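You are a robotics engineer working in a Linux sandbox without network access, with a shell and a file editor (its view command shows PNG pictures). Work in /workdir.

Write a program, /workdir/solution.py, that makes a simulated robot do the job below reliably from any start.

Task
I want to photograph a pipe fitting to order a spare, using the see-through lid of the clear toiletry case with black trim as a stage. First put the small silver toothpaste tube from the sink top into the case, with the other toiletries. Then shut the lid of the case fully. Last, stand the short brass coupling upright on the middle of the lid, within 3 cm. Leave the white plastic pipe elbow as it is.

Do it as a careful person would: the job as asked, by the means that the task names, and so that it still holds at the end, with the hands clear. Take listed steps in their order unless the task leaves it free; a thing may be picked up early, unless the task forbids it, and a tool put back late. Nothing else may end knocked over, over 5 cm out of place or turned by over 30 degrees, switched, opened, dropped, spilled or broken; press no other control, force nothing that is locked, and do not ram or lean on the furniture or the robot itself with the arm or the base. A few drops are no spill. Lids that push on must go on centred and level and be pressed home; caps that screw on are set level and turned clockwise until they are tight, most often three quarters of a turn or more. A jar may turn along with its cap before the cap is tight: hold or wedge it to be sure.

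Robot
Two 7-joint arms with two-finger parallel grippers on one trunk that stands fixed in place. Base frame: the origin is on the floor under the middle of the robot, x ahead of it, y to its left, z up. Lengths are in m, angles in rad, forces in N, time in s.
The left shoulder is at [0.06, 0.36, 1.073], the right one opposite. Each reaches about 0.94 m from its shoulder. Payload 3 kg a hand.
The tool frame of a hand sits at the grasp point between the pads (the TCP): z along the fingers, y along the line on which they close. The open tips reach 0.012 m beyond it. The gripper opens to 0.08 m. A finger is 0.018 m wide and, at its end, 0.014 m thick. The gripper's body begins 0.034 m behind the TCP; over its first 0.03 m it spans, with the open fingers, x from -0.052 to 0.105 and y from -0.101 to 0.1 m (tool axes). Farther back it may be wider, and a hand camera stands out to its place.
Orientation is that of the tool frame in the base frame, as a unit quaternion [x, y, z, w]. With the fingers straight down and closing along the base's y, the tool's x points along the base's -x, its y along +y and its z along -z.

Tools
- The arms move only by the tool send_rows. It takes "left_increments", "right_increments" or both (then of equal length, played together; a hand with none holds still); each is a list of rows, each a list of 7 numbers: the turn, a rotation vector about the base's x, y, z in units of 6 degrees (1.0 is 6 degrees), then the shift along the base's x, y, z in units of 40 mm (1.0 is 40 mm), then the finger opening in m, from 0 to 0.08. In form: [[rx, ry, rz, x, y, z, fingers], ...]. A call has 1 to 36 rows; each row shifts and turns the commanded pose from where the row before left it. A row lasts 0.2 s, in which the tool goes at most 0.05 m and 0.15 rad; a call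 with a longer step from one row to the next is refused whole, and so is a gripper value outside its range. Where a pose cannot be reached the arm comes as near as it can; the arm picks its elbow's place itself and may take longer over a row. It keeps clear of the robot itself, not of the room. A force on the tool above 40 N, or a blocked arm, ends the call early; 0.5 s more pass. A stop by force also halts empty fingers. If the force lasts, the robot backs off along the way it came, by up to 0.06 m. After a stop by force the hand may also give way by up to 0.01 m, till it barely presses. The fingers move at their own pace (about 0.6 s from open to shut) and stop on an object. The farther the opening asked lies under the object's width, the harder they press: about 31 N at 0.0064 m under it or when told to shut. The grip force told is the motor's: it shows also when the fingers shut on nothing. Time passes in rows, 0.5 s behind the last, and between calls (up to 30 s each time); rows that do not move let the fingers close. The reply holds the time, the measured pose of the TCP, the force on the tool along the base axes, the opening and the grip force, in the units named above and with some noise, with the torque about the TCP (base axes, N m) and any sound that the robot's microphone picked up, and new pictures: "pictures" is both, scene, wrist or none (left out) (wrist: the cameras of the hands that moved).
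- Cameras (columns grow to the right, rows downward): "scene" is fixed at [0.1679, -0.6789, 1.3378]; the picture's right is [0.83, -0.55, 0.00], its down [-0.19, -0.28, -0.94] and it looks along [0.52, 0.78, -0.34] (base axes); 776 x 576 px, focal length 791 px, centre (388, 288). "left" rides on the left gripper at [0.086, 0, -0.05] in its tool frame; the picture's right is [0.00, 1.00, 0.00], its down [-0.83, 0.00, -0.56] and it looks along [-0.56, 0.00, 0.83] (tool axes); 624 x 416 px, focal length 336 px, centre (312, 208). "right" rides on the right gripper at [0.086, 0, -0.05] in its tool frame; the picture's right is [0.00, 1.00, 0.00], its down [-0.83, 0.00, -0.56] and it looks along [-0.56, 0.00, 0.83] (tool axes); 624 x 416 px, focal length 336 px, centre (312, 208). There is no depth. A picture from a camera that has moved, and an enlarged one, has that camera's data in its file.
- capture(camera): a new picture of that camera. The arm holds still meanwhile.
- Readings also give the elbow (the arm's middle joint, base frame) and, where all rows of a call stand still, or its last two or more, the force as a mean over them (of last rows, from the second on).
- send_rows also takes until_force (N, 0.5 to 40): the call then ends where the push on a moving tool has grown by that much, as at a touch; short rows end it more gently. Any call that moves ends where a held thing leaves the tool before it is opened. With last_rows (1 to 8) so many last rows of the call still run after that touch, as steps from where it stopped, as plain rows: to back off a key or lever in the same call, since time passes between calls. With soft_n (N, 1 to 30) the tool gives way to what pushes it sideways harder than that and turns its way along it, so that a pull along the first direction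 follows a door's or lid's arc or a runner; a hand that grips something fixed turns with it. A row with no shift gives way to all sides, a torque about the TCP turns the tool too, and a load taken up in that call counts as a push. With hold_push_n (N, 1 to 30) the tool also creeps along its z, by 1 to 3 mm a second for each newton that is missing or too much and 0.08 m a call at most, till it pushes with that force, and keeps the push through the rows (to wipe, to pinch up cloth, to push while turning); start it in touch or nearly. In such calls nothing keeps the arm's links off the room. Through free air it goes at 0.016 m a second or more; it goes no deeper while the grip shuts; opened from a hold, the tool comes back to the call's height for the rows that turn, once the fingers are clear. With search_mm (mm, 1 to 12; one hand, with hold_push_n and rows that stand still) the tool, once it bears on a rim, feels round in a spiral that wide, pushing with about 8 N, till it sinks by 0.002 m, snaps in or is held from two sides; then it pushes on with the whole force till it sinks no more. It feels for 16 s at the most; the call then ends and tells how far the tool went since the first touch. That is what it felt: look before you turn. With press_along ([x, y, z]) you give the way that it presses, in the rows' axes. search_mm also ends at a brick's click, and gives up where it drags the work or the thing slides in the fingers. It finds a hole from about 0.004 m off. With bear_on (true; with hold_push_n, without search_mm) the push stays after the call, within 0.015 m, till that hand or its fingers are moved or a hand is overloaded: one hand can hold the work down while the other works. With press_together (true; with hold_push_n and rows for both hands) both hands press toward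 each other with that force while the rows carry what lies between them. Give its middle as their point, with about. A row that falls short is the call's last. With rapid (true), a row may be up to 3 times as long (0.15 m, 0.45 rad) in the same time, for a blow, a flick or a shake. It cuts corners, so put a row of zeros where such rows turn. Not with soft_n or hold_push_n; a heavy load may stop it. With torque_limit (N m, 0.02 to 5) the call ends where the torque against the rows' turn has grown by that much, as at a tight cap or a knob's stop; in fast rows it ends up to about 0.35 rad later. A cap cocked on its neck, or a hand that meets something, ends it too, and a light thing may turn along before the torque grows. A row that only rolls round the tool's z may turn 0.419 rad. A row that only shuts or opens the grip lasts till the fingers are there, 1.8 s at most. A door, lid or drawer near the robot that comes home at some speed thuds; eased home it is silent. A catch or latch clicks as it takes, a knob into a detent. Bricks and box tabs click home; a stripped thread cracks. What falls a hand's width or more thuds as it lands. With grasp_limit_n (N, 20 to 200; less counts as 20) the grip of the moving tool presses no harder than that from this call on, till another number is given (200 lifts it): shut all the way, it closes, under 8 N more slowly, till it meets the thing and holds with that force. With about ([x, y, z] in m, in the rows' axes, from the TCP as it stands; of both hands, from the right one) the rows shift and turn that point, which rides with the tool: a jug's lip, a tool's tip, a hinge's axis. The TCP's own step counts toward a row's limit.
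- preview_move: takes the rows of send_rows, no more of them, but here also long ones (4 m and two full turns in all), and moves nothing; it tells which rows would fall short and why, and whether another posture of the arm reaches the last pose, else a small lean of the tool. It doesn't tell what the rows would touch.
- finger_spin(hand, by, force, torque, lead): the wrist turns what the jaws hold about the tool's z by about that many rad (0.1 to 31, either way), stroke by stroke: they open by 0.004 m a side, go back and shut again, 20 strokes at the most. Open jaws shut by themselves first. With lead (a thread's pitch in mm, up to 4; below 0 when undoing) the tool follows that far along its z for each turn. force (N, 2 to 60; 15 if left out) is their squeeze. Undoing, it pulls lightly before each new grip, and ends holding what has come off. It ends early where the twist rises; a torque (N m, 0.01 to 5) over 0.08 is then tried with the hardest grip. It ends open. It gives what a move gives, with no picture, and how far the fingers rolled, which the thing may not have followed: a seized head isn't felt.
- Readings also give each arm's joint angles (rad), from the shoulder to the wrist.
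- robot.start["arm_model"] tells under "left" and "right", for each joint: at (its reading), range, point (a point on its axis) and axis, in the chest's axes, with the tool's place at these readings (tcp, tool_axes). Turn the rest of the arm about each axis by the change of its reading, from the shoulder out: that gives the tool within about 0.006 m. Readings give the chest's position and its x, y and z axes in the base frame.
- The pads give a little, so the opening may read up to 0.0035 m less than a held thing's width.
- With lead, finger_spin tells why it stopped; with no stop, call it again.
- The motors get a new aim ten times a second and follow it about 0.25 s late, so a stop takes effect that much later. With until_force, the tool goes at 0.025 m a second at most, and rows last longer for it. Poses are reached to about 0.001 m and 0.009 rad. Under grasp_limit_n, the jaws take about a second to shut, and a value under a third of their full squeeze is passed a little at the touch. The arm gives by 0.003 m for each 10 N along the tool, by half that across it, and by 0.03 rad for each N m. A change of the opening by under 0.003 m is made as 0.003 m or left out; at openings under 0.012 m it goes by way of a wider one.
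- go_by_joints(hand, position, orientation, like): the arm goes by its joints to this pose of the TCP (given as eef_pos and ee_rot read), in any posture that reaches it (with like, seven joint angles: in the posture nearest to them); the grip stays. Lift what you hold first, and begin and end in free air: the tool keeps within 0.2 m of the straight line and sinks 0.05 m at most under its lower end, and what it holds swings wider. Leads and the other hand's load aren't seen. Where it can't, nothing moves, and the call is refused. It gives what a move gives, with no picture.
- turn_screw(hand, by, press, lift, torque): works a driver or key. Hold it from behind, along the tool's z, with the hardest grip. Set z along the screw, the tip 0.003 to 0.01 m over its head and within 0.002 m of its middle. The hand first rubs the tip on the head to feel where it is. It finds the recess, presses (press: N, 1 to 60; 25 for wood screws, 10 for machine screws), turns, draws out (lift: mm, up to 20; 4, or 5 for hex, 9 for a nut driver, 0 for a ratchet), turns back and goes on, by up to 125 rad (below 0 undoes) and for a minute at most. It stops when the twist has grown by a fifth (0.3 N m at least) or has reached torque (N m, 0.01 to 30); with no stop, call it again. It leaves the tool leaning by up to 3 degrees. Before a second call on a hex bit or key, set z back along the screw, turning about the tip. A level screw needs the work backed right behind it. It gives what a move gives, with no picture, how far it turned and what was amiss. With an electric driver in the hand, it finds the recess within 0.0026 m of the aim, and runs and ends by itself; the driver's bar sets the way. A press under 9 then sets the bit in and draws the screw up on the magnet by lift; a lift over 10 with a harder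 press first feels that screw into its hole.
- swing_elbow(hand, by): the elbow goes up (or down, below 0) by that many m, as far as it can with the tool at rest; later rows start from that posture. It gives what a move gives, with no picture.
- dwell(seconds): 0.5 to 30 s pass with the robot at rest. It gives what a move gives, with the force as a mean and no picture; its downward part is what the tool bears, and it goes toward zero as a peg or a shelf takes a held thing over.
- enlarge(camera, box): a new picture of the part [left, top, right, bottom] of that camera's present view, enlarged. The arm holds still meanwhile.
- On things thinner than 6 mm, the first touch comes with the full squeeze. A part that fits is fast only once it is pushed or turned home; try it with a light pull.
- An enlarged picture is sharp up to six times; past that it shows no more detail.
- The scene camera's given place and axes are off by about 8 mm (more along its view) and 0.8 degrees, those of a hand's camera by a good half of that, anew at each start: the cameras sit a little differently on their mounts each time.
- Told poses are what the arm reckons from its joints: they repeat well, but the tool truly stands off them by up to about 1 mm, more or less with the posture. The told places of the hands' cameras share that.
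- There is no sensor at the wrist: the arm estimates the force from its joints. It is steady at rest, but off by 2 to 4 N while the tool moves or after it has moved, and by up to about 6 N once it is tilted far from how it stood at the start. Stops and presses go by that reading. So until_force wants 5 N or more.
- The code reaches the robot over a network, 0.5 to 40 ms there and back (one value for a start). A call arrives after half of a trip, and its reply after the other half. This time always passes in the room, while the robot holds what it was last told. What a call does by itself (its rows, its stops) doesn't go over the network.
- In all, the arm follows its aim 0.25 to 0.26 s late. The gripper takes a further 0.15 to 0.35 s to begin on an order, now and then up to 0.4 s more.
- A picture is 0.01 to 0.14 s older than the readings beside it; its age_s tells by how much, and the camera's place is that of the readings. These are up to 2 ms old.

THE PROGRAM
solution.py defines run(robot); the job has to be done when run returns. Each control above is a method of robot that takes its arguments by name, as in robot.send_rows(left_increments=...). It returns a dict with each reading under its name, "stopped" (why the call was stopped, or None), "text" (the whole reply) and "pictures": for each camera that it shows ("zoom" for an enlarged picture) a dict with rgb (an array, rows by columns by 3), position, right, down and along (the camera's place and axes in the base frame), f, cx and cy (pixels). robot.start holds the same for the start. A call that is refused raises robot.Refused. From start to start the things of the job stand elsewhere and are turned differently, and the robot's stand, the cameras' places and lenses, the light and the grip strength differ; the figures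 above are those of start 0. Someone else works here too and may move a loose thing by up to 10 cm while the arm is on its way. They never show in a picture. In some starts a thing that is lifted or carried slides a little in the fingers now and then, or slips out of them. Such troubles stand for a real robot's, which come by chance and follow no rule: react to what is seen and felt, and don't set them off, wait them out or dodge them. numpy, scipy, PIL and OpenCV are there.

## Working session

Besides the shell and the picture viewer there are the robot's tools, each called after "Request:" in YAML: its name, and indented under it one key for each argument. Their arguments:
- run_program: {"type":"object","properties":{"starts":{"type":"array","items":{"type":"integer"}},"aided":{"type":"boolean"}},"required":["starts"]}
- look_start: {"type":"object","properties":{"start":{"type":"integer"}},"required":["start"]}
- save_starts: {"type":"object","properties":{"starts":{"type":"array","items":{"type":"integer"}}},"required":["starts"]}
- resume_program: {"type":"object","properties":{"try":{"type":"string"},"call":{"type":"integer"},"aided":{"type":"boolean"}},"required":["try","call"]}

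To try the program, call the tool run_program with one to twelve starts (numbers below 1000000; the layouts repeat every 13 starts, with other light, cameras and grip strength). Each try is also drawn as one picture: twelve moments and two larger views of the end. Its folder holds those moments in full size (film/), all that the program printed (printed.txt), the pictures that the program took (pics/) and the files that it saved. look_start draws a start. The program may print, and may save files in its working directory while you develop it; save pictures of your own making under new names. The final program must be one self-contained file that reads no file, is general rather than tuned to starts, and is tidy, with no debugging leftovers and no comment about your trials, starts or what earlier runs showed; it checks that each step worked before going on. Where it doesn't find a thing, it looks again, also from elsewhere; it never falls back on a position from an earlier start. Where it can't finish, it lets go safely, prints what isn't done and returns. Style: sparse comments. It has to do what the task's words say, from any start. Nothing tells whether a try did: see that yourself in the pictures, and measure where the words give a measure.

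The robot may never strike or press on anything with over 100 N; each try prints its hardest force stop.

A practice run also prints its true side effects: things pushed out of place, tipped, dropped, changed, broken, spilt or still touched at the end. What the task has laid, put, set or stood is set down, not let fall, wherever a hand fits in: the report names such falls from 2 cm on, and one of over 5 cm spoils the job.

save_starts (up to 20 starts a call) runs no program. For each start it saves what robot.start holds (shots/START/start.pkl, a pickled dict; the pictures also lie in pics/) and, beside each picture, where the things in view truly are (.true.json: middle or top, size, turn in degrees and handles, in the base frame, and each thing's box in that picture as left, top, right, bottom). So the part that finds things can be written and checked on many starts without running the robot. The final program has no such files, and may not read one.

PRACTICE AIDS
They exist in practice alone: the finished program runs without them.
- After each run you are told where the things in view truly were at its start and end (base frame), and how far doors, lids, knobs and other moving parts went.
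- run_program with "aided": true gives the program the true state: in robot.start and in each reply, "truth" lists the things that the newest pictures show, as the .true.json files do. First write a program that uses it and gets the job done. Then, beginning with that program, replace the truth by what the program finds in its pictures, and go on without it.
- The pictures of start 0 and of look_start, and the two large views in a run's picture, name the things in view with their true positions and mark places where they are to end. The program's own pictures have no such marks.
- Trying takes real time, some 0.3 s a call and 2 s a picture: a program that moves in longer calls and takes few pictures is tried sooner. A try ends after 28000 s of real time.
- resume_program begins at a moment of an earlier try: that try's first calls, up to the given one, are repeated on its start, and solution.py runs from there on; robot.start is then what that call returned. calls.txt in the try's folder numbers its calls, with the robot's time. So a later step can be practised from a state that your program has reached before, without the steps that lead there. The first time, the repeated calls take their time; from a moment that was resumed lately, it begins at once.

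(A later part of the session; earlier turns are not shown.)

View /workdir/runs/011_start0/film.png

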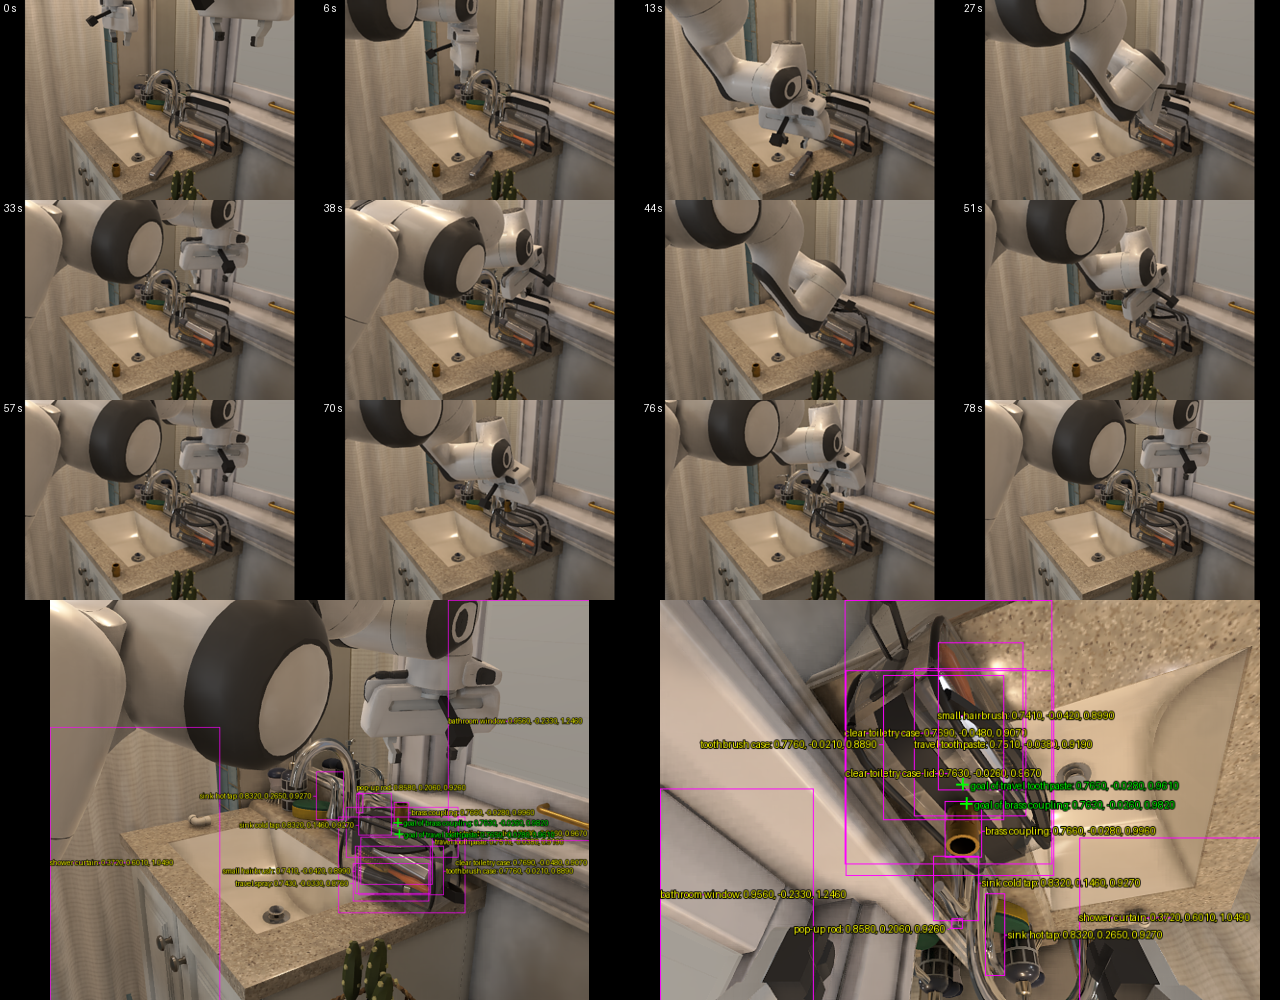

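Request:
run_program:
  starts: [1,2,3,4,5,6,7,8,9,10,11,12]
  aided: true

```text
start 1: the program ran to its end; ended at 89 s after 65 calls; force stops 0; side effects: none; picture: runs/012_start1/film.png
truly, at the start (base frame, m): travel toothpaste middle [0.528, -0.056, 0.855], turned 179.0 degrees; clear toiletry case middle [0.715, 0.002, 0.907], turned -77.0 degrees; clear toiletry case lid middle [0.754, 0.034, 0.993], turned to 92.3 degrees (shut 0.0, open 95.0); brass coupling middle [0.624, -0.009, 0.861], turned 157.0 degrees; bathroom window middle [0.906, -0.183, 1.246], slid to 0.0 (shut 0.0, open 0.46); sink cold tap middle [0.782, 0.196, 0.927], turned to 0.0 degrees (shut 0.0, open 80.0); small hairbrush middle [0.687, 0.007, 0.9], turned -78.0 degrees; sink hot tap middle [0.782, 0.315, 0.927], turned to 0.0 degrees (shut 0.0, open 80.0); soap dispenser pump middle [0.756, 0.462, 1.002], slid to -0.0 (shut 0.0, open 0.014); pop-up rod middle [0.808, 0.256, 0.926], slid to -0.0 (shut 0.0, open 0.03); toothbrush case middle [0.718, 0.027, 0.889], turned -72.0 degrees; travel spray middle [0.688, 0.016, 0.876], turned -73.0 degrees
truly, at the end (base frame, m): travel toothpaste middle [0.702, 0.004, 0.917], turned -74.0 degrees; clear toiletry case middle [0.718, 0.003, 0.907], turned -77.0 degrees; clear toiletry case lid middle [0.711, 0.025, 0.967], turned to -0.0 degrees (shut 0.0, open 95.0); brass coupling middle [0.715, 0.023, 0.996], turned 157.0 degrees; small hairbrush middle [0.69, 0.009, 0.9], turned -79.0 degrees; toothbrush case middle [0.727, 0.029, 0.889], turned -71.0 degrees; travel spray middle [0.691, 0.017, 0.876], turned -73.0 degrees; bathroom window middle [0.906, -0.183, 1.246], slid to 0.0 (shut 0.0,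 open 0.46); sink cold tap middle [0.782, 0.196, 0.927], turned to 0.0 degrees (shut 0.0, open 80.0); shower curtain middle [0.322, 0.651, 1.049], its own corners [[0.019, 0.652, 0.171], [0.655, 0.637, 0.171], [0.63, 0.677, 1.93], [0.05, 0.717, 1.93]], 3% lying open; pop-up rod middle [0.808, 0.256, 0.926], slid to -0.0 (shut 0.0, open 0.03); sink hot tap middle [0.782, 0.315, 0.927], turned to 0.0 degrees (shut 0.0, open 80.0)
truly, parts that move: clear toiletry case lid turns from 0 (shut) to 95 (open) degrees: 92.3 at the start, -0 to 92.4 on the way, -0 at the end; bathroom window slides from 0 (shut) to 460 (open) mm: 0 at the start, 0 to 0 on the way, 0 at the end; sink cold tap turns from 0 (shut) to 80 (open) degrees: 0 at the start, 0 to 0 on the way, 0 at the end; sink hot tap turns from 0 (shut) to 80 (open) degrees: 0 at the start, 0 to 0 on the way, 0 at the end; soap dispenser pump slides from 0 (shut) to 14 (open) mm: -0 at the start, -0 to -0 on the way, -0 at the end; pop-up rod slides from 0 (shut) to 30 (open) mm: -0 at the start, -0 to -0 on the way, -0 at the end; pop-up stopper slides from 0 (shut) to 12 (open) mm: 0 at the start, 0 to 0 on the way, 0 at the end; right vanity door turns from 0 (shut) to 105 (open) degrees: 0 at the start, 0 to 0 on the way, 0 at the end

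start 2: the program ran to its end; ended at 81 s after 59 calls; force stops 0; side effects: none; picture: runs/012_start2/film.png
truly, at the start (base frame, m): travel toothpaste middle [0.549, -0.033, 0.855], turned 159.0 degrees; clear toiletry case middle [0.665, 0.002, 0.907], turned -77.0 degrees; clear toiletry case lid middle [0.704, 0.034, 0.993], turned to 92.3 degrees (shut 0.0, open 95.0); brass coupling middle [0.351, 0.017, 0.861], turned -38.0 degrees; bathroom window middle [0.856, -0.183, 1.246], slid to 0.0 (shut 0.0, open 0.46); sink cold tap middle [0.732, 0.197, 0.927], turned to 0.0 degrees (shut 0.0, open 80.0); soap dispenser pump middle [0.706, 0.462, 1.002], slid to -0.0 (shut 0.0, open 0.014); sink hot tap middle [0.732, 0.315, 0.927], turned to 0.0 degrees (shut 0.0, open 80.0); pop-up rod middle [0.758, 0.256, 0.926], slid to -0.0 (shut 0.0, open 0.03); small hairbrush middle [0.637, 0.007, 0.9], turned -78.0 degrees
truly, at the end (base frame, m): travel toothpaste middle [0.676, 0.02, 0.925], turned -84.0 degrees; clear toiletry case middle [0.668, 0.003, 0.907], turned -78.0 degrees; clear toiletry case lid middle [0.661, 0.025, 0.967], turned to -0.0 degrees (shut 0.0, open 95.0); brass coupling middle [0.664, 0.023, 0.996], turned -37.0 degrees; small hairbrush middle [0.64, 0.009, 0.9], turned -78.0 degrees; toothbrush case middle [0.672, 0.029, 0.889], turned -73.0 degrees; travel spray middle [0.641, 0.017, 0.876], turned -73.0 degrees; bathroom window middle [0.856, -0.183, 1.246], slid to 0.0 (shut 0.0, open 0.46); sink cold tap middle [0.732, 0.197, 0.927], turned to 0.0 degrees (shut 0.0, open 80.0); pop-up rod middle [0.758, 0.256, 0.926], slid to -0.0 (shut 0.0, open 0.03); shower curtain middle [0.272, 0.652, 1.049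], its own corners [[-0.031, 0.652, 0.171], [0.605, 0.637, 0.171], [0.58, 0.677, 1.93], [0.0, 0.717, 1.93]], 3% lying open; soap dispenser pump middle [0.706, 0.462, 1.002], slid to -0.0 (shut 0.0, open 0.014); sink hot tap middle [0.732, 0.315, 0.927], turned to 0.0 degrees (shut 0.0, open 80.0)
truly, parts that move: clear toiletry case lid turns from 0 (shut) to 95 (open) degrees: 92.3 at the start, -0 to 92.4 on the way, -0 at the end; bathroom window slides from 0 (shut) to 460 (open) mm: 0 at the start, 0 to 0 on the way, 0 at the end; sink cold tap turns from 0 (shut) to 80 (open) degrees: 0 at the start, 0 to 0 on the way, 0 at the end; soap dispenser pump slides from 0 (shut) to 14 (open) mm: -0 at the start, -0 to -0 on the way, -0 at the end; sink hot tap turns from 0 (shut) to 80 (open) degrees: 0 at the start, 0 to 0 on the way, 0 at the end; pop-up rod slides from 0 (shut) to 30 (open) mm: -0 at the start, -0 to -0 on the way, -0 at the end; pop-up stopper slides from 0 (shut) to 12 (open) mm: 0 at the start, 0 to 0 on the way, 0 at the end; flush lever turns from 0 (shut) to 28 (open) degrees: -0 at the start, -0 to -0 on the way, -0 at the end

start 3: the program ran to its end; ended at 85 s after 65 calls; force stops 0; side effects: pipe coupling1 tipped; picture: runs/012_start3/film.png
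truly, at the start (base frame, m): travel toothpaste middle [0.553, 0.001, 0.855], turned 152.0 degrees; clear toiletry case middle [0.715, 0.002, 0.907], turned -77.0 degrees; clear toiletry case lid middle [0.754, 0.034, 0.993], turned to 92.3 degrees (shut 0.0, open 95.0); brass coupling middle [0.441, -0.032, 0.861], turned -137.0 degrees; soap dispenser pump middle [0.756, 0.462, 1.002], slid to -0.0 (shut 0.0, open 0.014); sink hot tap middle [0.782, 0.315, 0.927], turned to 0.0 degrees (shut 0.0, open 80.0); bathroom window middle [0.906, -0.183, 1.246], slid to 0.0 (shut 0.0, open 0.46); sink cold tap middle [0.782, 0.196, 0.927], turned to 0.0 degrees (shut 0.0, open 80.0); soap dispenser middle [0.764, 0.457, 0.919], turned -125.0 degrees; oval sponge middle [0.773, 0.381, 0.877]; palm brush middle [0.762, 0.529, 0.902], turned -90.0 degrees; air freshener can button middle [0.403, -0.507, 0.968], slid to -0.0 (shut 0.0, open 0.004); plastic pipe elbow middle [0.542, 0.514, 0.855], turned -90.0 degrees; small hairbrush middle [0.687, 0.007, 0.9], turned -78.0 degrees; artificial boxwood middle [0.411, -0.326, 0.824], turned -95.0 degrees
truly, at the end (base frame, m): travel toothpaste middle [0.729, 0.022, 0.925], turned -85.0 degrees; clear toiletry case middle [0.718, 0.01, 0.907], turned -78.0 degrees; clear toiletry case lid middle [0.712, 0.032, 0.967], turned to -0.0 degrees (shut 0.0, open 95.0); brass coupling middle [0.436, 0.133, 0.855], turned -35.0 degrees; small hairbrush middle [0.692, 0.012, 0.899], turned -78.0 degrees; toothbrush case middle [0.723, 0.031, 0.889], turned -73.0 degrees; travel spray middle [0.694, 0.021, 0.876], turned -73.0 degrees; bathroom window middle [0.906, -0.183, 1.246], slid to 0.0 (shut 0.0, open 0.46); sink cold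 tap middle [0.782, 0.196, 0.927], turned to 0.0 degrees (shut 0.0, open 80.0); shower curtain middle [0.322, 0.651, 1.049], its own corners [[0.019, 0.652, 0.171], [0.655, 0.637, 0.171], [0.63, 0.677, 1.93], [0.05, 0.717, 1.93]], 3% lying open; pop-up rod middle [0.808, 0.256, 0.926], slid to -0.0 (shut 0.0, open 0.03); sink hot tap middle [0.782, 0.315, 0.927], turned to 0.0 degrees (shut 0.0, open 80.0)
truly, parts that move: clear toiletry case lid turns from 0 (shut) to 95 (open) degrees: 92.3 at the start, -0 to 93 on the way, -0 at the end; soap dispenser pump slides from 0 (shut) to 14 (open) mm: -0 at the start, -0 to -0 on the way, -0 at the end; sink hot tap turns from 0 (shut) to 80 (open) degrees: 0 at the start, 0 to 0 on the way, 0 at the end; bathroom window slides from 0 (shut) to 460 (open) mm: 0 at the start, 0 to 0 on the way, 0 at the end; sink cold tap turns from 0 (shut) to 80 (open) degrees: 0 at the start, 0 to 0 on the way, 0 at the end; air freshener can button slides from 0 (shut) to 4 (open) mm: -0 at the start, -0 to -0 on the way, -0 at the end; pop-up stopper slides from 0 (shut) to 12 (open) mm: 0 at the start, 0 to 0 on the way, 0 at the end; pop-up rod slides from 0 (shut) to 30 (open) mm: -0 at the start, -0 to -0 on the way, -0 at the end

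start 4: the program ran to its end; ended at 77 s after 60 calls; force stops 0; side effects: none; picture: runs/012_start4/film.png
truly, at the start (base frame, m): travel toothpaste middle [0.596, -0.009, 0.855], turned -156.0 degrees; clear toiletry case middle [0.716, 0.002, 0.907], turned -78.0 degrees; clear toiletry case lid middle [0.756, 0.033, 0.993], turned to 92.3 degrees (shut 0.0, open 95.0); brass coupling middle [0.425, -0.038, 0.861], turned -24.0 degrees; soap dispenser pump middle [0.756, 0.462, 1.002], slid to -0.0 (shut 0.0, open 0.014); sink hot tap middle [0.782, 0.315, 0.927], turned to 0.0 degrees (shut 0.0, open 80.0); sink cold tap middle [0.782, 0.197, 0.927], turned to 0.0 degrees (shut 0.0, open 80.0); pop-up rod middle [0.808, 0.256, 0.926], slid to -0.0 (shut 0.0, open 0.03); soap dispenser middle [0.764, 0.457, 0.919], turned -125.0 degrees; oval sponge middle [0.773, 0.381, 0.877]; bathroom window middle [0.906, -0.183, 1.246], slid to 0.0 (shut 0.0, open 0.46); small hairbrush middle [0.688, 0.008, 0.899], turned -79.0 degrees; palm brush middle [0.762, 0.529, 0.902], turned -90.0 degrees; toothbrush case middle [0.721, 0.026, 0.889], turned -73.0 degrees; travel spray middle [0.69, 0.017, 0.876], turned -72.0 degrees; plastic pipe elbow middle [0.541, 0.515, 0.855], turned -90.0 degrees
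truly, at the end (base frame, m): travel toothpaste middle [0.728, 0.018, 0.925], turned -88.0 degrees; clear toiletry case middle [0.72, 0.002, 0.907], turned -78.0 degrees; clear toiletry case lid middle [0.713, 0.024, 0.967], turned to -0.0 degrees (shut 0.0, open 95.0); brass coupling middle [0.716, 0.022, 0.996], turned -24.0 degrees; small hairbrush middle [0.692, 0.009, 0.899], turned -79.0 degrees; toothbrush case middle [0.725, 0.026, 0.889], turned -73.0 degrees; travel spray middle [0.694, 0.017, 0.876], turned -72.0 degrees; bathroom window middle [0.906, -0.183, 1.246], slid to 0.0 (shut 0.0, open 0.46); sink cold tap middle [0.782, 0.197, 0.927], turned to 0.0 degrees (shut 0.0, open 80.0); shower curtain middle [0.322, 0.652, 1.049], its own corners [[0.019, 0.652, 0.171], [0.655, 0.637, 0.171], [0.63, 0.677, 1.93], [0.05, 0.717, 1.93]], 3% lying open; pop-up rod middle [0.808, 0.256, 0.926], slid to -0.0 (shut 0.0, open 0.03); sink hot tap middle [0.782, 0.315, 0.927], turned to 0.0 degrees (shut 0.0, open 80.0)
truly, parts that move: clear toiletry case lid turns from 0 (shut) to 95 (open) degrees: 92.3 at the start, -0 to 92.3 on the way, -0 at the end; soap dispenser pump slides from 0 (shut) to 14 (open) mm: -0 at the start, -0 to -0 on the way, -0 at the end; sink hot tap turns from 0 (shut) to 80 (open) degrees: 0 at the start, 0 to 0 on the way, 0 at the end; sink cold tap turns from 0 (shut) to 80 (open) degrees: 0 at the start, 0 to 0 on the way, 0 at the end; pop-up rod slides from 0 (shut) to 30 (open) mm: -0 at the start, -0 to -0 on the way, -0 at the end; bathroom window slides from 0 (shut) to 460 (open) mm: 0 at the start, 0 to 0 on the way, 0 at the end; pop-up stopper slides from 0 (shut) to 12 (open) mm: 0 at the start, 0 to 0 on the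 way, 0 at the end; right vanity door turns from 0 (shut) to 105 (open) degrees: 0 at the start, 0 to 0 on the way, 0 at the end

start 5: the program ran to its end; ended at 81 s after 59 calls; force stops 0; side effects: none; picture: runs/012_start5/film.png
truly, at the start (base frame, m): travel toothpaste middle [0.601, 0.016, 0.855], turned -172.0 degrees; clear toiletry case middle [0.765, 0.002, 0.907], turned -77.0 degrees; clear toiletry case lid middle [0.804, 0.034, 0.993], turned to 92.3 degrees (shut 0.0, open 95.0); brass coupling middle [0.454, 0.038, 0.861], turned -11.0 degrees; air freshener can button middle [0.453, -0.507, 0.968], slid to -0.0 (shut 0.0, open 0.004)
truly, at the end (base frame, m): travel toothpaste middle [0.776, 0.019, 0.925], turned -88.0 degrees; clear toiletry case middle [0.768, 0.002, 0.907], turned -78.0 degrees; clear toiletry case lid middle [0.762, 0.024, 0.967], turned to -0.0 degrees (shut 0.0, open 95.0); brass coupling middle [0.765, 0.022, 0.996], turned -11.0 degrees; small hairbrush middle [0.74, 0.008, 0.9], turned -78.0 degrees; toothbrush case middle [0.771, 0.027, 0.889], turned -73.0 degrees; travel spray middle [0.741, 0.016, 0.876], turned -73.0 degrees; bathroom window middle [0.956, -0.183, 1.246], slid to 0.0 (shut 0.0, open 0.46); sink cold tap middle [0.832, 0.196, 0.927], turned to 0.0 degrees (shut 0.0, open 80.0); shower curtain middle [0.372, 0.651, 1.049], its own corners [[0.069, 0.652, 0.171], [0.705, 0.637, 0.171], [0.68, 0.677, 1.93], [0.1, 0.717, 1.93]], 3% lying open; pop-up rod middle [0.858, 0.256, 0.926], slid to -0.0 (shut 0.0, open 0.03); sink hot tap middle [0.832, 0.315, 0.927], turned to 0.0 degrees (shut 0.0, open 80.0)
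truly, parts that move: clear toiletry case lid turns from 0 (shut) to 95 (open) degrees: 92.3 at the start, -0 to 92.4 on the way, -0 at the end; air freshener can button slides from 0 (shut) to 4 (open) mm: -0 at the start, -0 to -0 on the way, -0 at the end; bathroom window slides from 0 (shut) to 460 (open) mm: 0 at the start, 0 to 0 on the way, 0 at the end; sink cold tap turns from 0 (shut) to 80 (open) degrees: 0 at the start, 0 to 0 on the way, 0 at the end; pop-up rod slides from 0 (shut) to 30 (open) mm: -0 at the start, -0 to -0 on the way, -0 at the end; sink hot tap turns from 0 (shut) to 80 (open) degrees: 0 at the start, 0 to 0 on the way, 0 at the end; pop-up stopper slides from 0 (shut) to 12 (open) mm: 0 at the start, 0 to 0 on the way, 0 at the end; flush lever turns from 0 (shut) to 28 (open) degrees: -0 at the start, -0 to -0 on the way, -0 at the end

start 6: the program ran to its end; ended at 76 s after 60 calls; force stops 0; side effects: none; picture: runs/012_start6/film.png
truly, at the start (base frame, m): travel toothpaste middle [0.467, -0.007, 0.855], turned -131.0 degrees; clear toiletry case middle [0.715, 0.002, 0.907], turned -77.0 degrees; clear toiletry case lid middle [0.754, 0.034, 0.993], turned to 92.3 degrees (shut 0.0, open 95.0); brass coupling middle [0.557, -0.056, 0.861], turned 140.0 degrees; bathroom window middle [0.906, -0.183, 1.246], slid to 0.0 (shut 0.0, open 0.46); small hairbrush middle [0.687, 0.007, 0.9], turned -78.0 degrees; sink cold tap middle [0.782, 0.196, 0.927], turned to 0.0 degrees (shut 0.0, open 80.0); sink hot tap middle [0.782, 0.315, 0.927], turned to 0.0 degrees (shut 0.0, open 80.0); toothbrush case middle [0.718, 0.027, 0.889], turned -72.0 degrees; travel spray middle [0.688, 0.016, 0.876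], turned -73.0 degrees; pop-up rod middle [0.808, 0.256, 0.926], slid to -0.0 (shut 0.0, open 0.03); soap dispenser pump middle [0.756, 0.462, 1.002], slid to -0.0 (shut 0.0, open 0.014)
truly, at the end (base frame, m): travel toothpaste middle [0.724, 0.021, 0.925], turned -75.0 degrees; clear toiletry case middle [0.719, 0.002, 0.907], turned -77.0 degrees; clear toiletry case lid middle [0.712, 0.024, 0.967], turned to -0.0 degrees (shut 0.0, open 95.0); brass coupling middle [0.716, 0.023, 0.996], turned 140.0 degrees; small hairbrush middle [0.691, 0.008, 0.9], turned -77.0 degrees; toothbrush case middle [0.724, 0.028, 0.889], turned -72.0 degrees; travel spray middle [0.692, 0.016, 0.876], turned -73.0 degrees; bathroom window middle [0.906, -0.183, 1.246], slid to 0.0 (shut 0.0, open 0.46); sink cold tap middle [0.782, 0.196, 0.927], turned to 0.0 degrees (shut 0.0, open 80.0); shower curtain middle [0.322, 0.651, 1.049], its own corners [[0.019, 0.652, 0.171], [0.655, 0.637, 0.171], [0.63, 0.677, 1.93], [0.05, 0.717, 1.93]], 3% lying open; pop-up rod middle [0.808, 0.256, 0.926], slid to -0.0 (shut 0.0, open 0.03); sink hot tap middle [0.782, 0.315, 0.927], turned to 0.0 degrees (shut 0.0, open 80.0)
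truly, parts that move: clear toiletry case lid turns from 0 (shut) to 95 (open) degrees: 92.3 at the start, -0 to 92.4 on the way, -0 at the end; bathroom window slides from 0 (shut) to 460 (open) mm: 0 at the start, 0 to 0 on the way, 0 at the end; sink cold tap turns from 0 (shut) to 80 (open) degrees: 0 at the start, 0 to 0 on the way, 0 at the end; sink hot tap turns from 0 (shut) to 80 (open) degrees: 0 at the start, 0 to 0 on the way, 0 at the end; pop-up rod slides from 0 (shut) to 30 (open) mm: -0 at the start, -0 to -0 on the way, -0 at the end; soap dispenser pump slides from 0 (shut) to 14 (open) mm: -0 at the start, -0 to -0 on the way, -0 at the end; pop-up stopper slides from 0 (shut) to 12 (open) mm: 0 at the start, 0 to 0 on the way, 0 at the end; right vanity door turns from 0 (shut) to 105 (open) degrees: 0 at the start, 0 to 0 on the way, 0 at the end

start 7: the program ran to its end; ended at 81 s after 59 calls; force stops 0; side effects: none; picture: runs/012_start7/film.png
truly, at the start (base frame, m): travel toothpaste middle [0.486, 0.0, 0.855], turned -39.0 degrees; clear toiletry case middle [0.665, 0.002, 0.907], turned -77.0 degrees; clear toiletry case lid middle [0.704, 0.034, 0.993], turned to 92.3 degrees (shut 0.0, open 95.0); brass coupling middle [0.362, -0.055, 0.861], turned -175.0 degrees; bathroom window middle [0.856, -0.183, 1.246], slid to 0.0 (shut 0.0, open 0.46); soap dispenser pump middle [0.706, 0.462, 1.002], slid to -0.0 (shut 0.0, open 0.014); sink hot tap middle [0.732, 0.315, 0.927], turned to 0.0 degrees (shut 0.0, open 80.0); sink cold tap middle [0.732, 0.196, 0.927], turned to 0.0 degrees (shut 0.0, open 80.0); pop-up rod middle [0.758, 0.256, 0.926], slid to -0.0 (shut 0.0, open 0.03); soap dispenser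 middle [0.714, 0.457, 0.919], turned -125.0 degrees; small hairbrush middle [0.637, 0.007, 0.9], turned -78.0 degrees; oval sponge middle [0.723, 0.381, 0.877]; toothbrush case middle [0.668, 0.027, 0.889], turned -72.0 degrees; travel spray middle [0.638, 0.016, 0.876], turned -73.0 degrees; plastic pipe elbow middle [0.492, 0.514, 0.855], turned -90.0 degrees
truly, at the end (base frame, m): travel toothpaste middle [0.687, 0.02, 0.925], turned 102.0 degrees; clear toiletry case middle [0.669, 0.002, 0.907], turned -77.0 degrees; clear toiletry case lid middle [0.662, 0.024, 0.967], turned to -0.0 degrees (shut 0.0, open 95.0); brass coupling middle [0.666, 0.022, 0.996], turned -173.0 degrees; small hairbrush middle [0.641, 0.008, 0.9], turned -78.0 degrees; toothbrush case middle [0.672, 0.028, 0.889], turned -72.0 degrees; travel spray middle [0.642, 0.016, 0.876], turned -73.0 degrees; bathroom window middle [0.856, -0.183, 1.246], slid to 0.0 (shut 0.0, open 0.46); sink cold tap middle [0.732, 0.196, 0.927], turned to 0.0 degrees (shut 0.0, open 80.0); pop-up rod middle [0.758, 0.256, 0.926], slid to -0.0 (shut 0.0, open 0.03); shower curtain middle [0.272, 0.651, 1.049], its own corners [[-0.031, 0.652, 0.171], [0.605, 0.637, 0.171], [0.58, 0.677, 1.93], [0.0, 0.717, 1.93]], 3% lying open; soap dispenser pump middle [0.706, 0.462, 1.002], slid to -0.0 (shut 0.0, open 0.014); sink hot tap middle [0.732, 0.315, 0.927], turned to 0.0 degrees (shut 0.0, open 80.0)
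truly, parts that move: clear toiletry case lid turns from 0 (shut) to 95 (open) degrees: 92.3 at the start, 0 to 92.4 on the way, -0 at the end; bathroom window slides from 0 (shut) to 460 (open) mm: 0 at the start, 0 to 0 on the way, 0 at the end; soap dispenser pump slides from 0 (shut) to 14 (open) mm: -0 at the start, -0 to -0 on the way, -0 at the end; sink hot tap turns from 0 (shut) to 80 (open) degrees: 0 at the start, 0 to 0 on the way, 0 at the end; sink cold tap turns from 0 (shut) to 80 (open) degrees: 0 at the start, 0 to 0 on the way, 0 at the end; pop-up rod slides from 0 (shut) to 30 (open) mm: -0 at the start, -0 to -0 on the way, -0 at the end; pop-up stopper slides from 0 (shut) to 12 (open) mm: 0 at the start, 0 to 0 on the way, 0 at the end; right vanity door turns from 0 (shut) to 105 (open) degrees: 0 at the start, 0 to 0 on the way, 0 at the end

start 8: the program ran to its end; ended at 82 s after 61 calls; force stops 0; side effects: none; picture: runs/012_start8/film.png
truly, at the start (base frame, m): travel toothpaste middle [0.639, 0.042, 0.855], turned -60.0 degrees; clear toiletry case middle [0.765, 0.052, 0.907], turned -77.0 degrees; clear toiletry case lid middle [0.804, 0.084, 0.993], turned to 92.3 degrees (shut 0.0, open 95.0); brass coupling middle [0.506, 0.076, 0.861], turned 158.0 degrees; small hairbrush middle [0.737, 0.057, 0.9], turned -78.0 degrees; sink cold tap middle [0.832, 0.247, 0.927], turned to 0.0 degrees (shut 0.0, open 80.0); travel spray middle [0.738, 0.066, 0.876], turned -73.0 degrees; toothbrush case middle [0.768, 0.077, 0.889], turned -72.0 degrees; sink hot tap middle [0.832, 0.365, 0.927], turned to 0.0 degrees (shut 0.0, open 80.0); pop-up rod middle [0.858, 0.306, 0.926], slid to -0.0 (shut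 0.0, open 0.03); soap dispenser pump middle [0.806, 0.512, 1.002], slid to -0.0 (shut 0.0, open 0.014)
truly, at the end (base frame, m): travel toothpaste middle [0.652, 0.048, 0.855], turned -60.0 degrees; clear toiletry case middle [0.774, 0.055, 0.907], turned -77.0 degrees; clear toiletry case lid middle [0.767, 0.076, 0.967], turned to -0.0 degrees (shut 0.0, open 95.0); brass coupling middle [0.769, 0.075, 0.996], turned 156.0 degrees; small hairbrush middle [0.746, 0.06, 0.9], turned -77.0 degrees; toothbrush case middle [0.777, 0.08, 0.889], turned -72.0 degrees; travel spray middle [0.747, 0.069, 0.876], turned -73.0 degrees; bathroom window middle [0.956, -0.133, 1.246], slid to 0.0 (shut 0.0, open 0.46); sink cold tap middle [0.832, 0.247, 0.927], turned to 0.0 degrees (shut 0.0, open 80.0); pop-up rod middle [0.858, 0.306, 0.926], slid to -0.0 (shut 0.0, open 0.03); shower curtain middle [0.372, 0.702, 1.049], its own corners [[0.069, 0.702, 0.171], [0.705, 0.687, 0.171], [0.68, 0.727, 1.93], [0.1, 0.767, 1.93]], 3% lying open; sink hot tap middle [0.832, 0.365, 0.927], turned to 0.0 degrees (shut 0.0, open 80.0)
truly, parts that move: clear toiletry case lid turns from 0 (shut) to 95 (open) degrees: 92.3 at the start, -0 to 92.3 on the way, -0 at the end; sink cold tap turns from 0 (shut) to 80 (open) degrees: 0 at the start, 0 to 0 on the way, 0 at the end; sink hot tap turns from 0 (shut) to 80 (open) degrees: 0 at the start, 0 to 0 on the way, 0 at the end; pop-up rod slides from 0 (shut) to 30 (open) mm: -0 at the start, -0 to -0 on the way, -0 at the end; soap dispenser pump slides from 0 (shut) to 14 (open) mm: -0 at the start, -0 to -0 on the way, -0 at the end; bathroom window slides from 0 (shut) to 460 (open) mm: 0 at the start, 0 to 0 on the way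, 0 at the end; air freshener can button slides from 0 (shut) to 4 (open) mm: -0 at the start, -0 to -0 on the way, -0 at the end; pop-up stopper slides from 0 (shut) to 12 (open) mm: 0 at the start, 0 to 0 on the way, 0 at the end

start 9: the program ran to its end; ended at 82 s after 65 calls; force stops 0; side effects: none; picture: runs/012_start9/film.png
truly, at the start (base frame, m): travel toothpaste middle [0.471, -0.012, 0.855], turned 74.0 degrees; clear toiletry case middle [0.665, 0.002, 0.907], turned -77.0 degrees; clear toiletry case lid middle [0.704, 0.034, 0.993], turned to 92.3 degrees (shut 0.0, open 95.0); brass coupling middle [0.386, -0.048, 0.861], turned -82.0 degrees; bathroom window middle [0.856, -0.183, 1.246], slid to 0.0 (shut 0.0, open 0.46); soap dispenser pump middle [0.706, 0.462, 1.002], slid to -0.0 (shut 0.0, open 0.014); artificial boxwood middle [0.361, -0.326, 0.824], turned -95.0 degrees; sink cold tap middle [0.732, 0.196, 0.927], turned to 0.0 degrees (shut 0.0, open 80.0); artificial cactus middle [0.376, -0.246, 0.872], turned -94.0 degrees; sink hot tap middle [0.732, 0.315, 0.927], turned to 0.0 degrees (shut 0.0, open 80.0); pop-up rod middle [0.758, 0.256, 0.926], slid to -0.0 (shut 0.0, open 0.03); artificial ivy middle [0.383, -0.4, 0.821], turned -94.0 degrees; small hairbrush middle [0.637, 0.007, 0.9], turned -78.0 degrees; seagrass basket middle [0.377, -0.316, 0.807], turned -95.0 degrees; travel spray middle [0.638, 0.016, 0.876], turned -73.0 degrees; toothbrush case middle [0.668, 0.027, 0.889], turned -72.0 degrees
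truly, at the end (base frame, m): travel toothpaste middle [0.66, 0.007, 0.914], turned 103.0 degrees; clear toiletry case middle [0.671, 0.003, 0.907], turned -77.0 degrees; clear toiletry case lid middle [0.664, 0.024, 0.967], turned to -0.0 degrees (shut 0.0, open 95.0); brass coupling middle [0.668, 0.022, 0.996], turned -93.0 degrees; small hairbrush middle [0.65, 0.011, 0.895], turned -83.0 degrees; toothbrush case middle [0.685, 0.032, 0.891], turned -77.0 degrees; travel spray middle [0.643, 0.016, 0.876], turned -73.0 degrees; bathroom window middle [0.856, -0.183, 1.246], slid to 0.0 (shut 0.0, open 0.46); sink cold tap middle [0.732, 0.196, 0.927], turned to 0.0 degrees (shut 0.0, open 80.0); pop-up rod middle [0.758, 0.256, 0.926], slid to -0.0 (shut 0.0, open 0.03); shower curtain middle [0.272, 0.651, 1.049], its own corners [[-0.031, 0.652, 0.171], [0.605, 0.637, 0.171], [0.58, 0.677, 1.93], [0.0, 0.717, 1.93]], 3% lying open; sink hot tap middle [0.732, 0.315, 0.927], turned to 0.0 degrees (shut 0.0, open 80.0); soap dispenser pump middle [0.706, 0.462, 1.002], slid to -0.0 (shut 0.0, open 0.014)
truly, parts that move: clear toiletry case lid turns from 0 (shut) to 95 (open) degrees: 92.3 at the start, -0 to 92.4 on the way, -0 at the end; bathroom window slides from 0 (shut) to 460 (open) mm: 0 at the start, 0 to 0 on the way, 0 at the end; soap dispenser pump slides from 0 (shut) to 14 (open) mm: -0 at the start, -0 to -0 on the way, -0 at the end; sink cold tap turns from 0 (shut) to 80 (open) degrees: 0 at the start, 0 to 0 on the way, 0 at the end; sink hot tap turns from 0 (shut) to 80 (open) degrees: 0 at the start, 0 to 0 on the way, 0 at the end; pop-up rod slides from 0 (shut) to 30 (open) mm: -0 at the start, -0 to -0 on the way, -0 at the end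; pop-up stopper slides from 0 (shut) to 12 (open) mm: 0 at the start, 0 to 0 on the way, 0 at the end; right vanity door turns from 0 (shut) to 105 (open) degrees: 0 at the start, 0 to 0 on the way, 0 at the end

start 10: the program ran to its end; ended at 81 s after 61 calls; force stops 0; side effects: pipe coupling1 tipped; pipe coupling1 on the floor; pipe coupling1 was dropped, not set down; picture: runs/012_start10/film.png
truly, at the start (base frame, m): travel toothpaste middle [0.6, -0.054, 0.855], turned 14.0 degrees; clear toiletry case middle [0.765, -0.048, 0.907], turned -77.0 degrees; clear toiletry case lid middle [0.804, -0.016, 0.993], turned to 92.3 degrees (shut 0.0, open 95.0); brass coupling middle [0.447, -0.101, 0.861], turned 3.0 degrees; bathroom window middle [0.956, -0.233, 1.246], slid to 0.0 (shut 0.0, open 0.46)
truly, at the end (base frame, m): travel toothpaste middle [0.781, -0.009, 0.925], turned 95.0 degrees; clear toiletry case middle [0.767, -0.027, 0.907], turned -77.0 degrees; clear toiletry case lid middle [0.76, -0.006, 0.967], turned to -0.0 degrees (shut 0.0, open 95.0); brass coupling middle [0.508, -0.169, 0.011], turned -71.0 degrees; small hairbrush middle [0.74, -0.023, 0.9], turned -77.0 degrees; toothbrush case middle [0.771, -0.003, 0.889], turned -72.0 degrees; travel spray middle [0.741, -0.015, 0.876], turned -73.0 degrees; bathroom window middle [0.956, -0.233, 1.246], slid to 0.0 (shut 0.0, open 0.46); sink cold tap middle [0.832, 0.146, 0.927], turned to 0.0 degrees (shut 0.0, open 80.0); shower curtain middle [0.372, 0.601, 1.049], its own corners [[0.069, 0.602, 0.171], [0.705, 0.587, 0.171], [0.68, 0.627, 1.93], [0.1, 0.667, 1.93]], 3% lying open; pop-up rod middle [0.858, 0.206, 0.926], slid to -0.0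 (shut 0.0, open 0.03); sink hot tap middle [0.832, 0.265, 0.927], turned to 0.0 degrees (shut 0.0, open 80.0)
truly, parts that move: clear toiletry case lid turns from 0 (shut) to 95 (open) degrees: 92.3 at the start, 0 to 92.4 on the way, -0 at the end; bathroom window slides from 0 (shut) to 460 (open) mm: 0 at the start, 0 to 0 on the way, 0 at the end; sink cold tap turns from 0 (shut) to 80 (open) degrees: 0 at the start, 0 to 0 on the way, 0 at the end; pop-up rod slides from 0 (shut) to 30 (open) mm: -0 at the start, -0 to -0 on the way, -0 at the end; sink hot tap turns from 0 (shut) to 80 (open) degrees: 0 at the start, 0 to 0 on the way, 0 at the end; pop-up stopper slides from 0 (shut) to 12 (open) mm: 0 at the start, 0 to 0 on the way, 0 at the end; soap dispenser pump slides from 0 (shut) to 14 (open) mm: -0 at the start, -0 to -0 on the way, -0 at the end; right vanity door turns from 0 (shut) to 105 (open) degrees: 0 at the start, 0 to 0 on the way, 0 at the end

start 11: the program ran to its end; ended at 62 s after 43 calls; force stops 0; side effects: none; picture: runs/012_start11/film.png
truly, at the start (base frame, m): travel toothpaste middle [0.539, -0.005, 0.855], turned -25.0 degrees; clear toiletry case middle [0.715, 0.002, 0.907], turned -77.0 degrees; clear toiletry case lid middle [0.754, 0.034, 0.993], turned to 92.3 degrees (shut 0.0, open 95.0); brass coupling middle [0.645, 0.017, 0.861], turned -100.0 degrees; bathroom window middle [0.906, -0.183, 1.246], slid to 0.0 (shut 0.0, open 0.46); soap dispenser pump middle [0.756, 0.462, 1.002], slid to -0.0 (shut 0.0, open 0.014); sink hot tap middle [0.782, 0.315, 0.927], turned to 0.0 degrees (shut 0.0, open 80.0); sink cold tap middle [0.782, 0.196, 0.927], turned to 0.0 degrees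 (shut 0.0, open 80.0); pop-up rod middle [0.808, 0.256, 0.926], slid to -0.0 (shut 0.0, open 0.03); soap dispenser middle [0.764, 0.457, 0.919], turned -125.0 degrees
truly, at the end (base frame, m): travel toothpaste middle [0.725, 0.022, 0.925], turned 107.0 degrees; clear toiletry case middle [0.718, 0.003, 0.907], turned -77.0 degrees; clear toiletry case lid middle [0.711, 0.024, 0.967], turned to -0.0 degrees (shut 0.0, open 95.0); brass coupling middle [0.645, 0.017, 0.861], turned -100.0 degrees; small hairbrush middle [0.69, 0.008, 0.9], turned -77.0 degrees; travel spray middle [0.692, 0.017, 0.876], turned -73.0 degrees; toothbrush case middle [0.725, 0.029, 0.889], turned -73.0 degrees; sink cold tap middle [0.782, 0.196, 0.927], turned to 0.0 degrees (shut 0.0, open 80.0); pop-up rod middle [0.808, 0.256, 0.926], slid to -0.0 (shut 0.0, open 0.03); shower curtain middle [0.322, 0.651, 1.049], its own corners [[0.019, 0.652, 0.171], [0.655, 0.637, 0.171], [0.63, 0.677, 1.93], [0.05, 0.717, 1.93]], 3% lying open; bathroom window middle [0.906, -0.183, 1.246], slid to 0.0 (shut 0.0, open 0.46); sink hot tap middle [0.782, 0.315, 0.927], turned to 0.0 degrees (shut 0.0, open 80.0); artificial cactus middle [0.426, -0.246, 0.872], turned -94.0 degrees; pop-up stopper middle [0.595, 0.25, 0.734], slid to 0.0 (shut 0.0, open 0.012)
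truly, parts that move: clear toiletry case lid turns from 0 (shut) to 95 (open) degrees: 92.3 at the start, -0 to 92.4 on the way, -0 at the end; bathroom window slides from 0 (shut) to 460 (open) mm: 0 at the start, 0 to 0 on the way, 0 at the end; soap dispenser pump slides from 0 (shut) to 14 (open) mm: -0 at the start, -0 to -0 on the way, -0 at the end; sink hot tap turns from 0 (shut) to 80 (open) degrees: 0 at the start, 0 to 0 on the way, 0 at the end; sink cold tap turns from 0 (shut) to 80 (open) degrees: 0 at the start, 0 to 0 on the way, 0 at the end; pop-up rod slides from 0 (shut) to 30 (open) mm: -0 at the start, -0 to -0 on the way, -0 at the end; pop-up stopper slides from 0 (shut) to 12 (open) mm: 0 at the start, 0 to 0 on the way, 0 at the end; right vanity door turns from 0 (shut) to 105 (open) degrees: 0 at the start, 0 to 0 on the way, 0 at the end

start 12: the program ran to its end; ended at 86 s after 60 calls; force stops 0; side effects: none; picture: runs/012_start12/film.png
truly, at the start (base frame, m): travel toothpaste middle [0.601, 0.004, 0.855], turned 144.0 degrees; clear toiletry case middle [0.715, 0.002, 0.907], turned -77.0 degrees; clear toiletry case lid middle [0.754, 0.034, 0.993], turned to 92.3 degrees (shut 0.0, open 95.0); brass coupling middle [0.506, 0.031, 0.861], turned -165.0 degrees; soap dispenser pump middle [0.756, 0.462, 1.002], slid to -0.0 (shut 0.0, open 0.014); bathroom window middle [0.906, -0.183, 1.246], slid to 0.0 (shut 0.0, open 0.46); sink hot tap middle [0.782, 0.315, 0.927], turned to 0.0 degrees (shut 0.0, open 80.0); sink cold tap middle [0.782, 0.196, 0.927], turned to 0.0 degrees (shut 0.0, open 80.0); pop-up rod middle [0.808, 0.256, 0.926], slid to -0.0 (shut 0.0, open 0.03); soap dispenser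 middle [0.764, 0.457, 0.919], turned -125.0 degrees; oval sponge middle [0.773, 0.381, 0.877]; small hairbrush middle [0.687, 0.007, 0.9], turned -78.0 degrees; artificial cactus middle [0.426, -0.246, 0.872], turned -94.0 degrees
truly, at the end (base frame, m): travel toothpaste middle [0.734, 0.022, 0.925], turned -85.0 degrees; clear toiletry case middle [0.722, 0.005, 0.907], turned -77.0 degrees; clear toiletry case lid middle [0.715, 0.026, 0.967], turned to -0.0 degrees (shut 0.0, open 95.0); brass coupling middle [0.719, 0.025, 0.996], turned -166.0 degrees; small hairbrush middle [0.694, 0.011, 0.9], turned -78.0 degrees; toothbrush case middle [0.725, 0.03, 0.889], turned -73.0 degrees; travel spray middle [0.695, 0.019, 0.876], turned -73.0 degrees; bathroom window middle [0.906, -0.183, 1.246], slid to 0.0 (shut 0.0, open 0.46); sink cold tap middle [0.782, 0.196, 0.927], turned to 0.0 degrees (shut 0.0, open 80.0); shower curtain middle [0.322, 0.651, 1.049], its own corners [[0.019, 0.652, 0.171], [0.655, 0.637, 0.171], [0.63, 0.677, 1.93], [0.05, 0.717, 1.93]], 3% lying open; pop-up rod middle [0.808, 0.256, 0.926], slid to -0.0 (shut 0.0, open 0.03); sink hot tap middle [0.782, 0.315, 0.927], turned to 0.0 degrees (shut 0.0, open 80.0)
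truly, parts that move: clear toiletry case lid turns from 0 (shut) to 95 (open) degrees: 92.3 at the start, -0 to 95 on the way, -0 at the end; soap dispenser pump slides from 0 (shut) to 14 (open) mm: -0 at the start, -0 to -0 on the way, -0 at the end; bathroom window slides from 0 (shut) to 460 (open) mm: 0 at the start, 0 to 0 on the way, 0 at the end; sink hot tap turns from 0 (shut) to 80 (open) degrees: 0 at the start, 0 to 0 on the way, 0 at the end; sink cold tap turns from 0 (shut) to 80 (open) degrees: 0 at the start, 0 to 0 on the way, 0 at the end; pop-up rod slides from 0 (shut) to 30 (open) mm: -0 at the start, -0 to -0 on the way, -0 at the end; pop-up stopper slides from 0 (shut) to 12 (open) mm: 0 at the start, 0 to 0 on the way, 0 at the end; right vanity door turns from 0 (shut) to 105 (open) degrees: 0 at the start, 0 to 0 on the way, 0 at the end
```

```bash
cd /workdir; for s in 1 2 3 4 5 6 7 8 9 10 11 12; do echo "== $s"; grep -E "MOVED|^grasp|coupling grasp|in hand|tube in case|click|thud|heard" runs/012_start$s/log.txt | sed 's/ *in hand//; s/ *tube in case/T/; s/^ *[0-9.]* press.*F/press F/; s/op 0.*heard/heard/' | cut -c1-60 | tr '\n' ';' | tr -s ' '; echo; done
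```

```text
== 1
grasp 0.061 15 0 0.012 -1.0;MOVED low;grasp 0.061 15 0 0.012 3.0;MOVED;grasp 0.061 15 0 0.012 3.0; [-58. 0. 20.]; [-57. -0. 20.]; [-58. 0. 20.]; [-57. -0. 20.]; [-57. -0. 20.];T [-32. -1. 0.];T [-49. -14. -40.];T [-49. -14. -40.];press F [-6. -3. 7.] heard: click;coupling grasp 30 0 0.02; [ 0. 0. -4.]; [ 1. -0. -4.]; [ 0. 0. -4.]; [ 0. -0. -4.];
== 2
grasp 0.061 15 0 0.012 -21.0; [-58. 0. 20.]; [-59. 1. 20.]; [-59. 0. 21.]; [-59. -0. 20.]; [-59. -0. 20.];T [-32. 1. -1.];T [-23. -6. -32.];T [-23. -6. -32.];press F [-1. -2. 4.] heard: click;coupling grasp 20 0 0.02; [-1. -0. -5.]; [-0. 0. -5.]; [-0. 0. -4.]; [-1. 0. -5.];
== 3
grasp 0.061 8 0 0.012 -28.0; [-60. -0. 13.]; [-59. -0. 13.]; [-59. 0. 13.]; [-59. 0. 13.]; [-60. 0. 13.];T [-32. 1. 1.];T [-22. -6. -32.];T [-22. -6. -32.];press F [-3. -2. 14.] heard: click;coupling grasp 20 0 0.02;MOVED low;coupling grasp 20 0 0.02;MOVED;coupling grasp 20 0 0.02; [-1. -1. -6.]; [ 69. 87. -114.]; [-279. 112. -160.]; [-279. 111. -139.];
== 4
grasp 0.061 15 0 0.012 24.0; [-58. 0. 21.]; [-58. 0. 21.]; [-58. -0. 21.]; [-57. -0. 21.]; [-58. 0. 21.];T [-32. 1. 0.];T [-23. -6. -32.];T [-23. -6. -32.];press F [-0. 2. 7.] heard: click;coupling grasp 20 0 0.02; [-0. 1. -5.]; [-0. 1. -5.]; [-1. 0. -5.]; [-0. 1. -4.];
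== 5
grasp 0.061 15 0 0.012 8.0; [-59. 0. 20.]; [-58. 0. 20.]; [-60. 0. 20.]; [-60. 1. 20.]; [-59. 0. 20.];T [-33. 1. -1.];T [-24. -5. -32.];T [-24. -5. -32.];press F [-1. -1. 7.] heard: click;coupling grasp 20 0 0.02; [-0. 1. -6.]; [-0. 1. -5.]; [ 0. 0. -6.]; [ 0. 0. -5.];
== 6
grasp 0.061 15 0 0.012 49.0; [-57. -0. 21.]; [-58. 1. 20.]; [-58. 0. 20.]; [-57. 0. 20.]; [-58. -0. 21.];T [-32. 0. 0.];T [-26. -3. -32.];T [-26. -3. -32.];press F [-7. -3. 10.] heard: click;coupling grasp 20 0 0.02; [-0. 0. -4.]; [-1. 0. -5.]; [ 0. 0. -5.]; [-1. 0. -4.];
== 7
grasp 0.055 15 0 0.012 -39.0; [-51. -0. 19.]; [-50. 0. 19.]; [-50. -0. 19.]; [-50. -1. 20.]; [-50. 0. 20.];T [-31. 3. 2.];T [-13. -7. -32.];T [-13. -7. -32.];press F [-2. -1. 2.] heard: click;coupling grasp 20 0 0.02; [-1. -1. -4.]; [-1. -1. -4.]; [-0. -1. -4.]; [-0. -1. -4.];
== 8
grasp 0.055 8 8 0.006 -61.0; [-55. 0. 12.]; [-51. 11. 33.]; [-109. 108. 137.]; [-111. 166. 68.]; [-94. 149. 5.];T [-145. 1. -102.];T [-145. 1. -102.];T [-145. 1. -102.];press F [-1. -3. 10.] heard: click;coupling grasp 20 0 0.02; [-0. 0. -5.]; [-0. -0. -6.]; [-0. 0. -5.]; [ 0. 0. -5.];
== 9
grasp 0.055 15 0 0.012 74.0; [-51. 0. 20.]; [-52. 0. 19.]; [-51. 1. 20.]; [-51. -0. 19.]; [-51. -0. 19.];T [-31. 4. 2.];T [-44. -8. -42.];T [-44. -8. -42.];press F [-3. 1. 8.] heard: click;coupling grasp 20 0 0.02;MOVED low;coupling grasp 20 0 0.02;MOVED;coupling grasp 20 0 0.02; [-1. -0. -4.]; [-1. 1. -5.]; [-1. 0. -5.]; [-1. 0. -4.];
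== 10
grasp 0.055 8 0 0.012 14.0; [-54. 0. 13.]; [-53. -0. 13.]; [-54. 0. 13.]; [-54. -0. 13.]; [-54. 0. 13.];T [-31. 3. 1.];T [-18. -3. -32.];T [-18. -3. -32.];press F [-3. 1. 11.] heard: click;coupling grasp 20 0 0.02; [-0. -1. -4.]; 70.1 carry [ 0.4083 -0.1097 0.9722] F [-1. 0. 1.] he; [ 43. -228. -776.]; 72.8 overtop [ 0.7683 -0.0262 1.0132] F [-0. -1. 0.] he; [ -260. -143. -1002.]; [-260. -143. -982.];
== 11
grasp 0.055 15 0 0.012 -25.0; [-50. 0. 18.]; [-51. 0. 18.]; [-52. -0. 18.]; [-52. -0. 18.]; [-51. 0. 18.];T [-32. 3. 2.];T [-23. -3. -32.];T [-23. -3. -32.];press F [-2. -1. 7.] heard: click;coupling grasp 30 0 -0.0006925919281647458;
== 12
grasp 0.061 0 0 0.0102 -36.0; [-61. -0. 4.]; [-61. -0. 4.]; [-61. 1. 5.]; [-61. -0. 5.]; [-61. 0. 5.];T [-32. 0. 1.];T [-20. -6. -32.];T [-20. -6. -32.];press F [-2. -0. 6.] heard: click;coupling grasp 20 0 0.02; [-0. -0. -4.]; [ 0. 0. -5.]; [-0. -0. -4.]; [ 0. -0. -4.];
```

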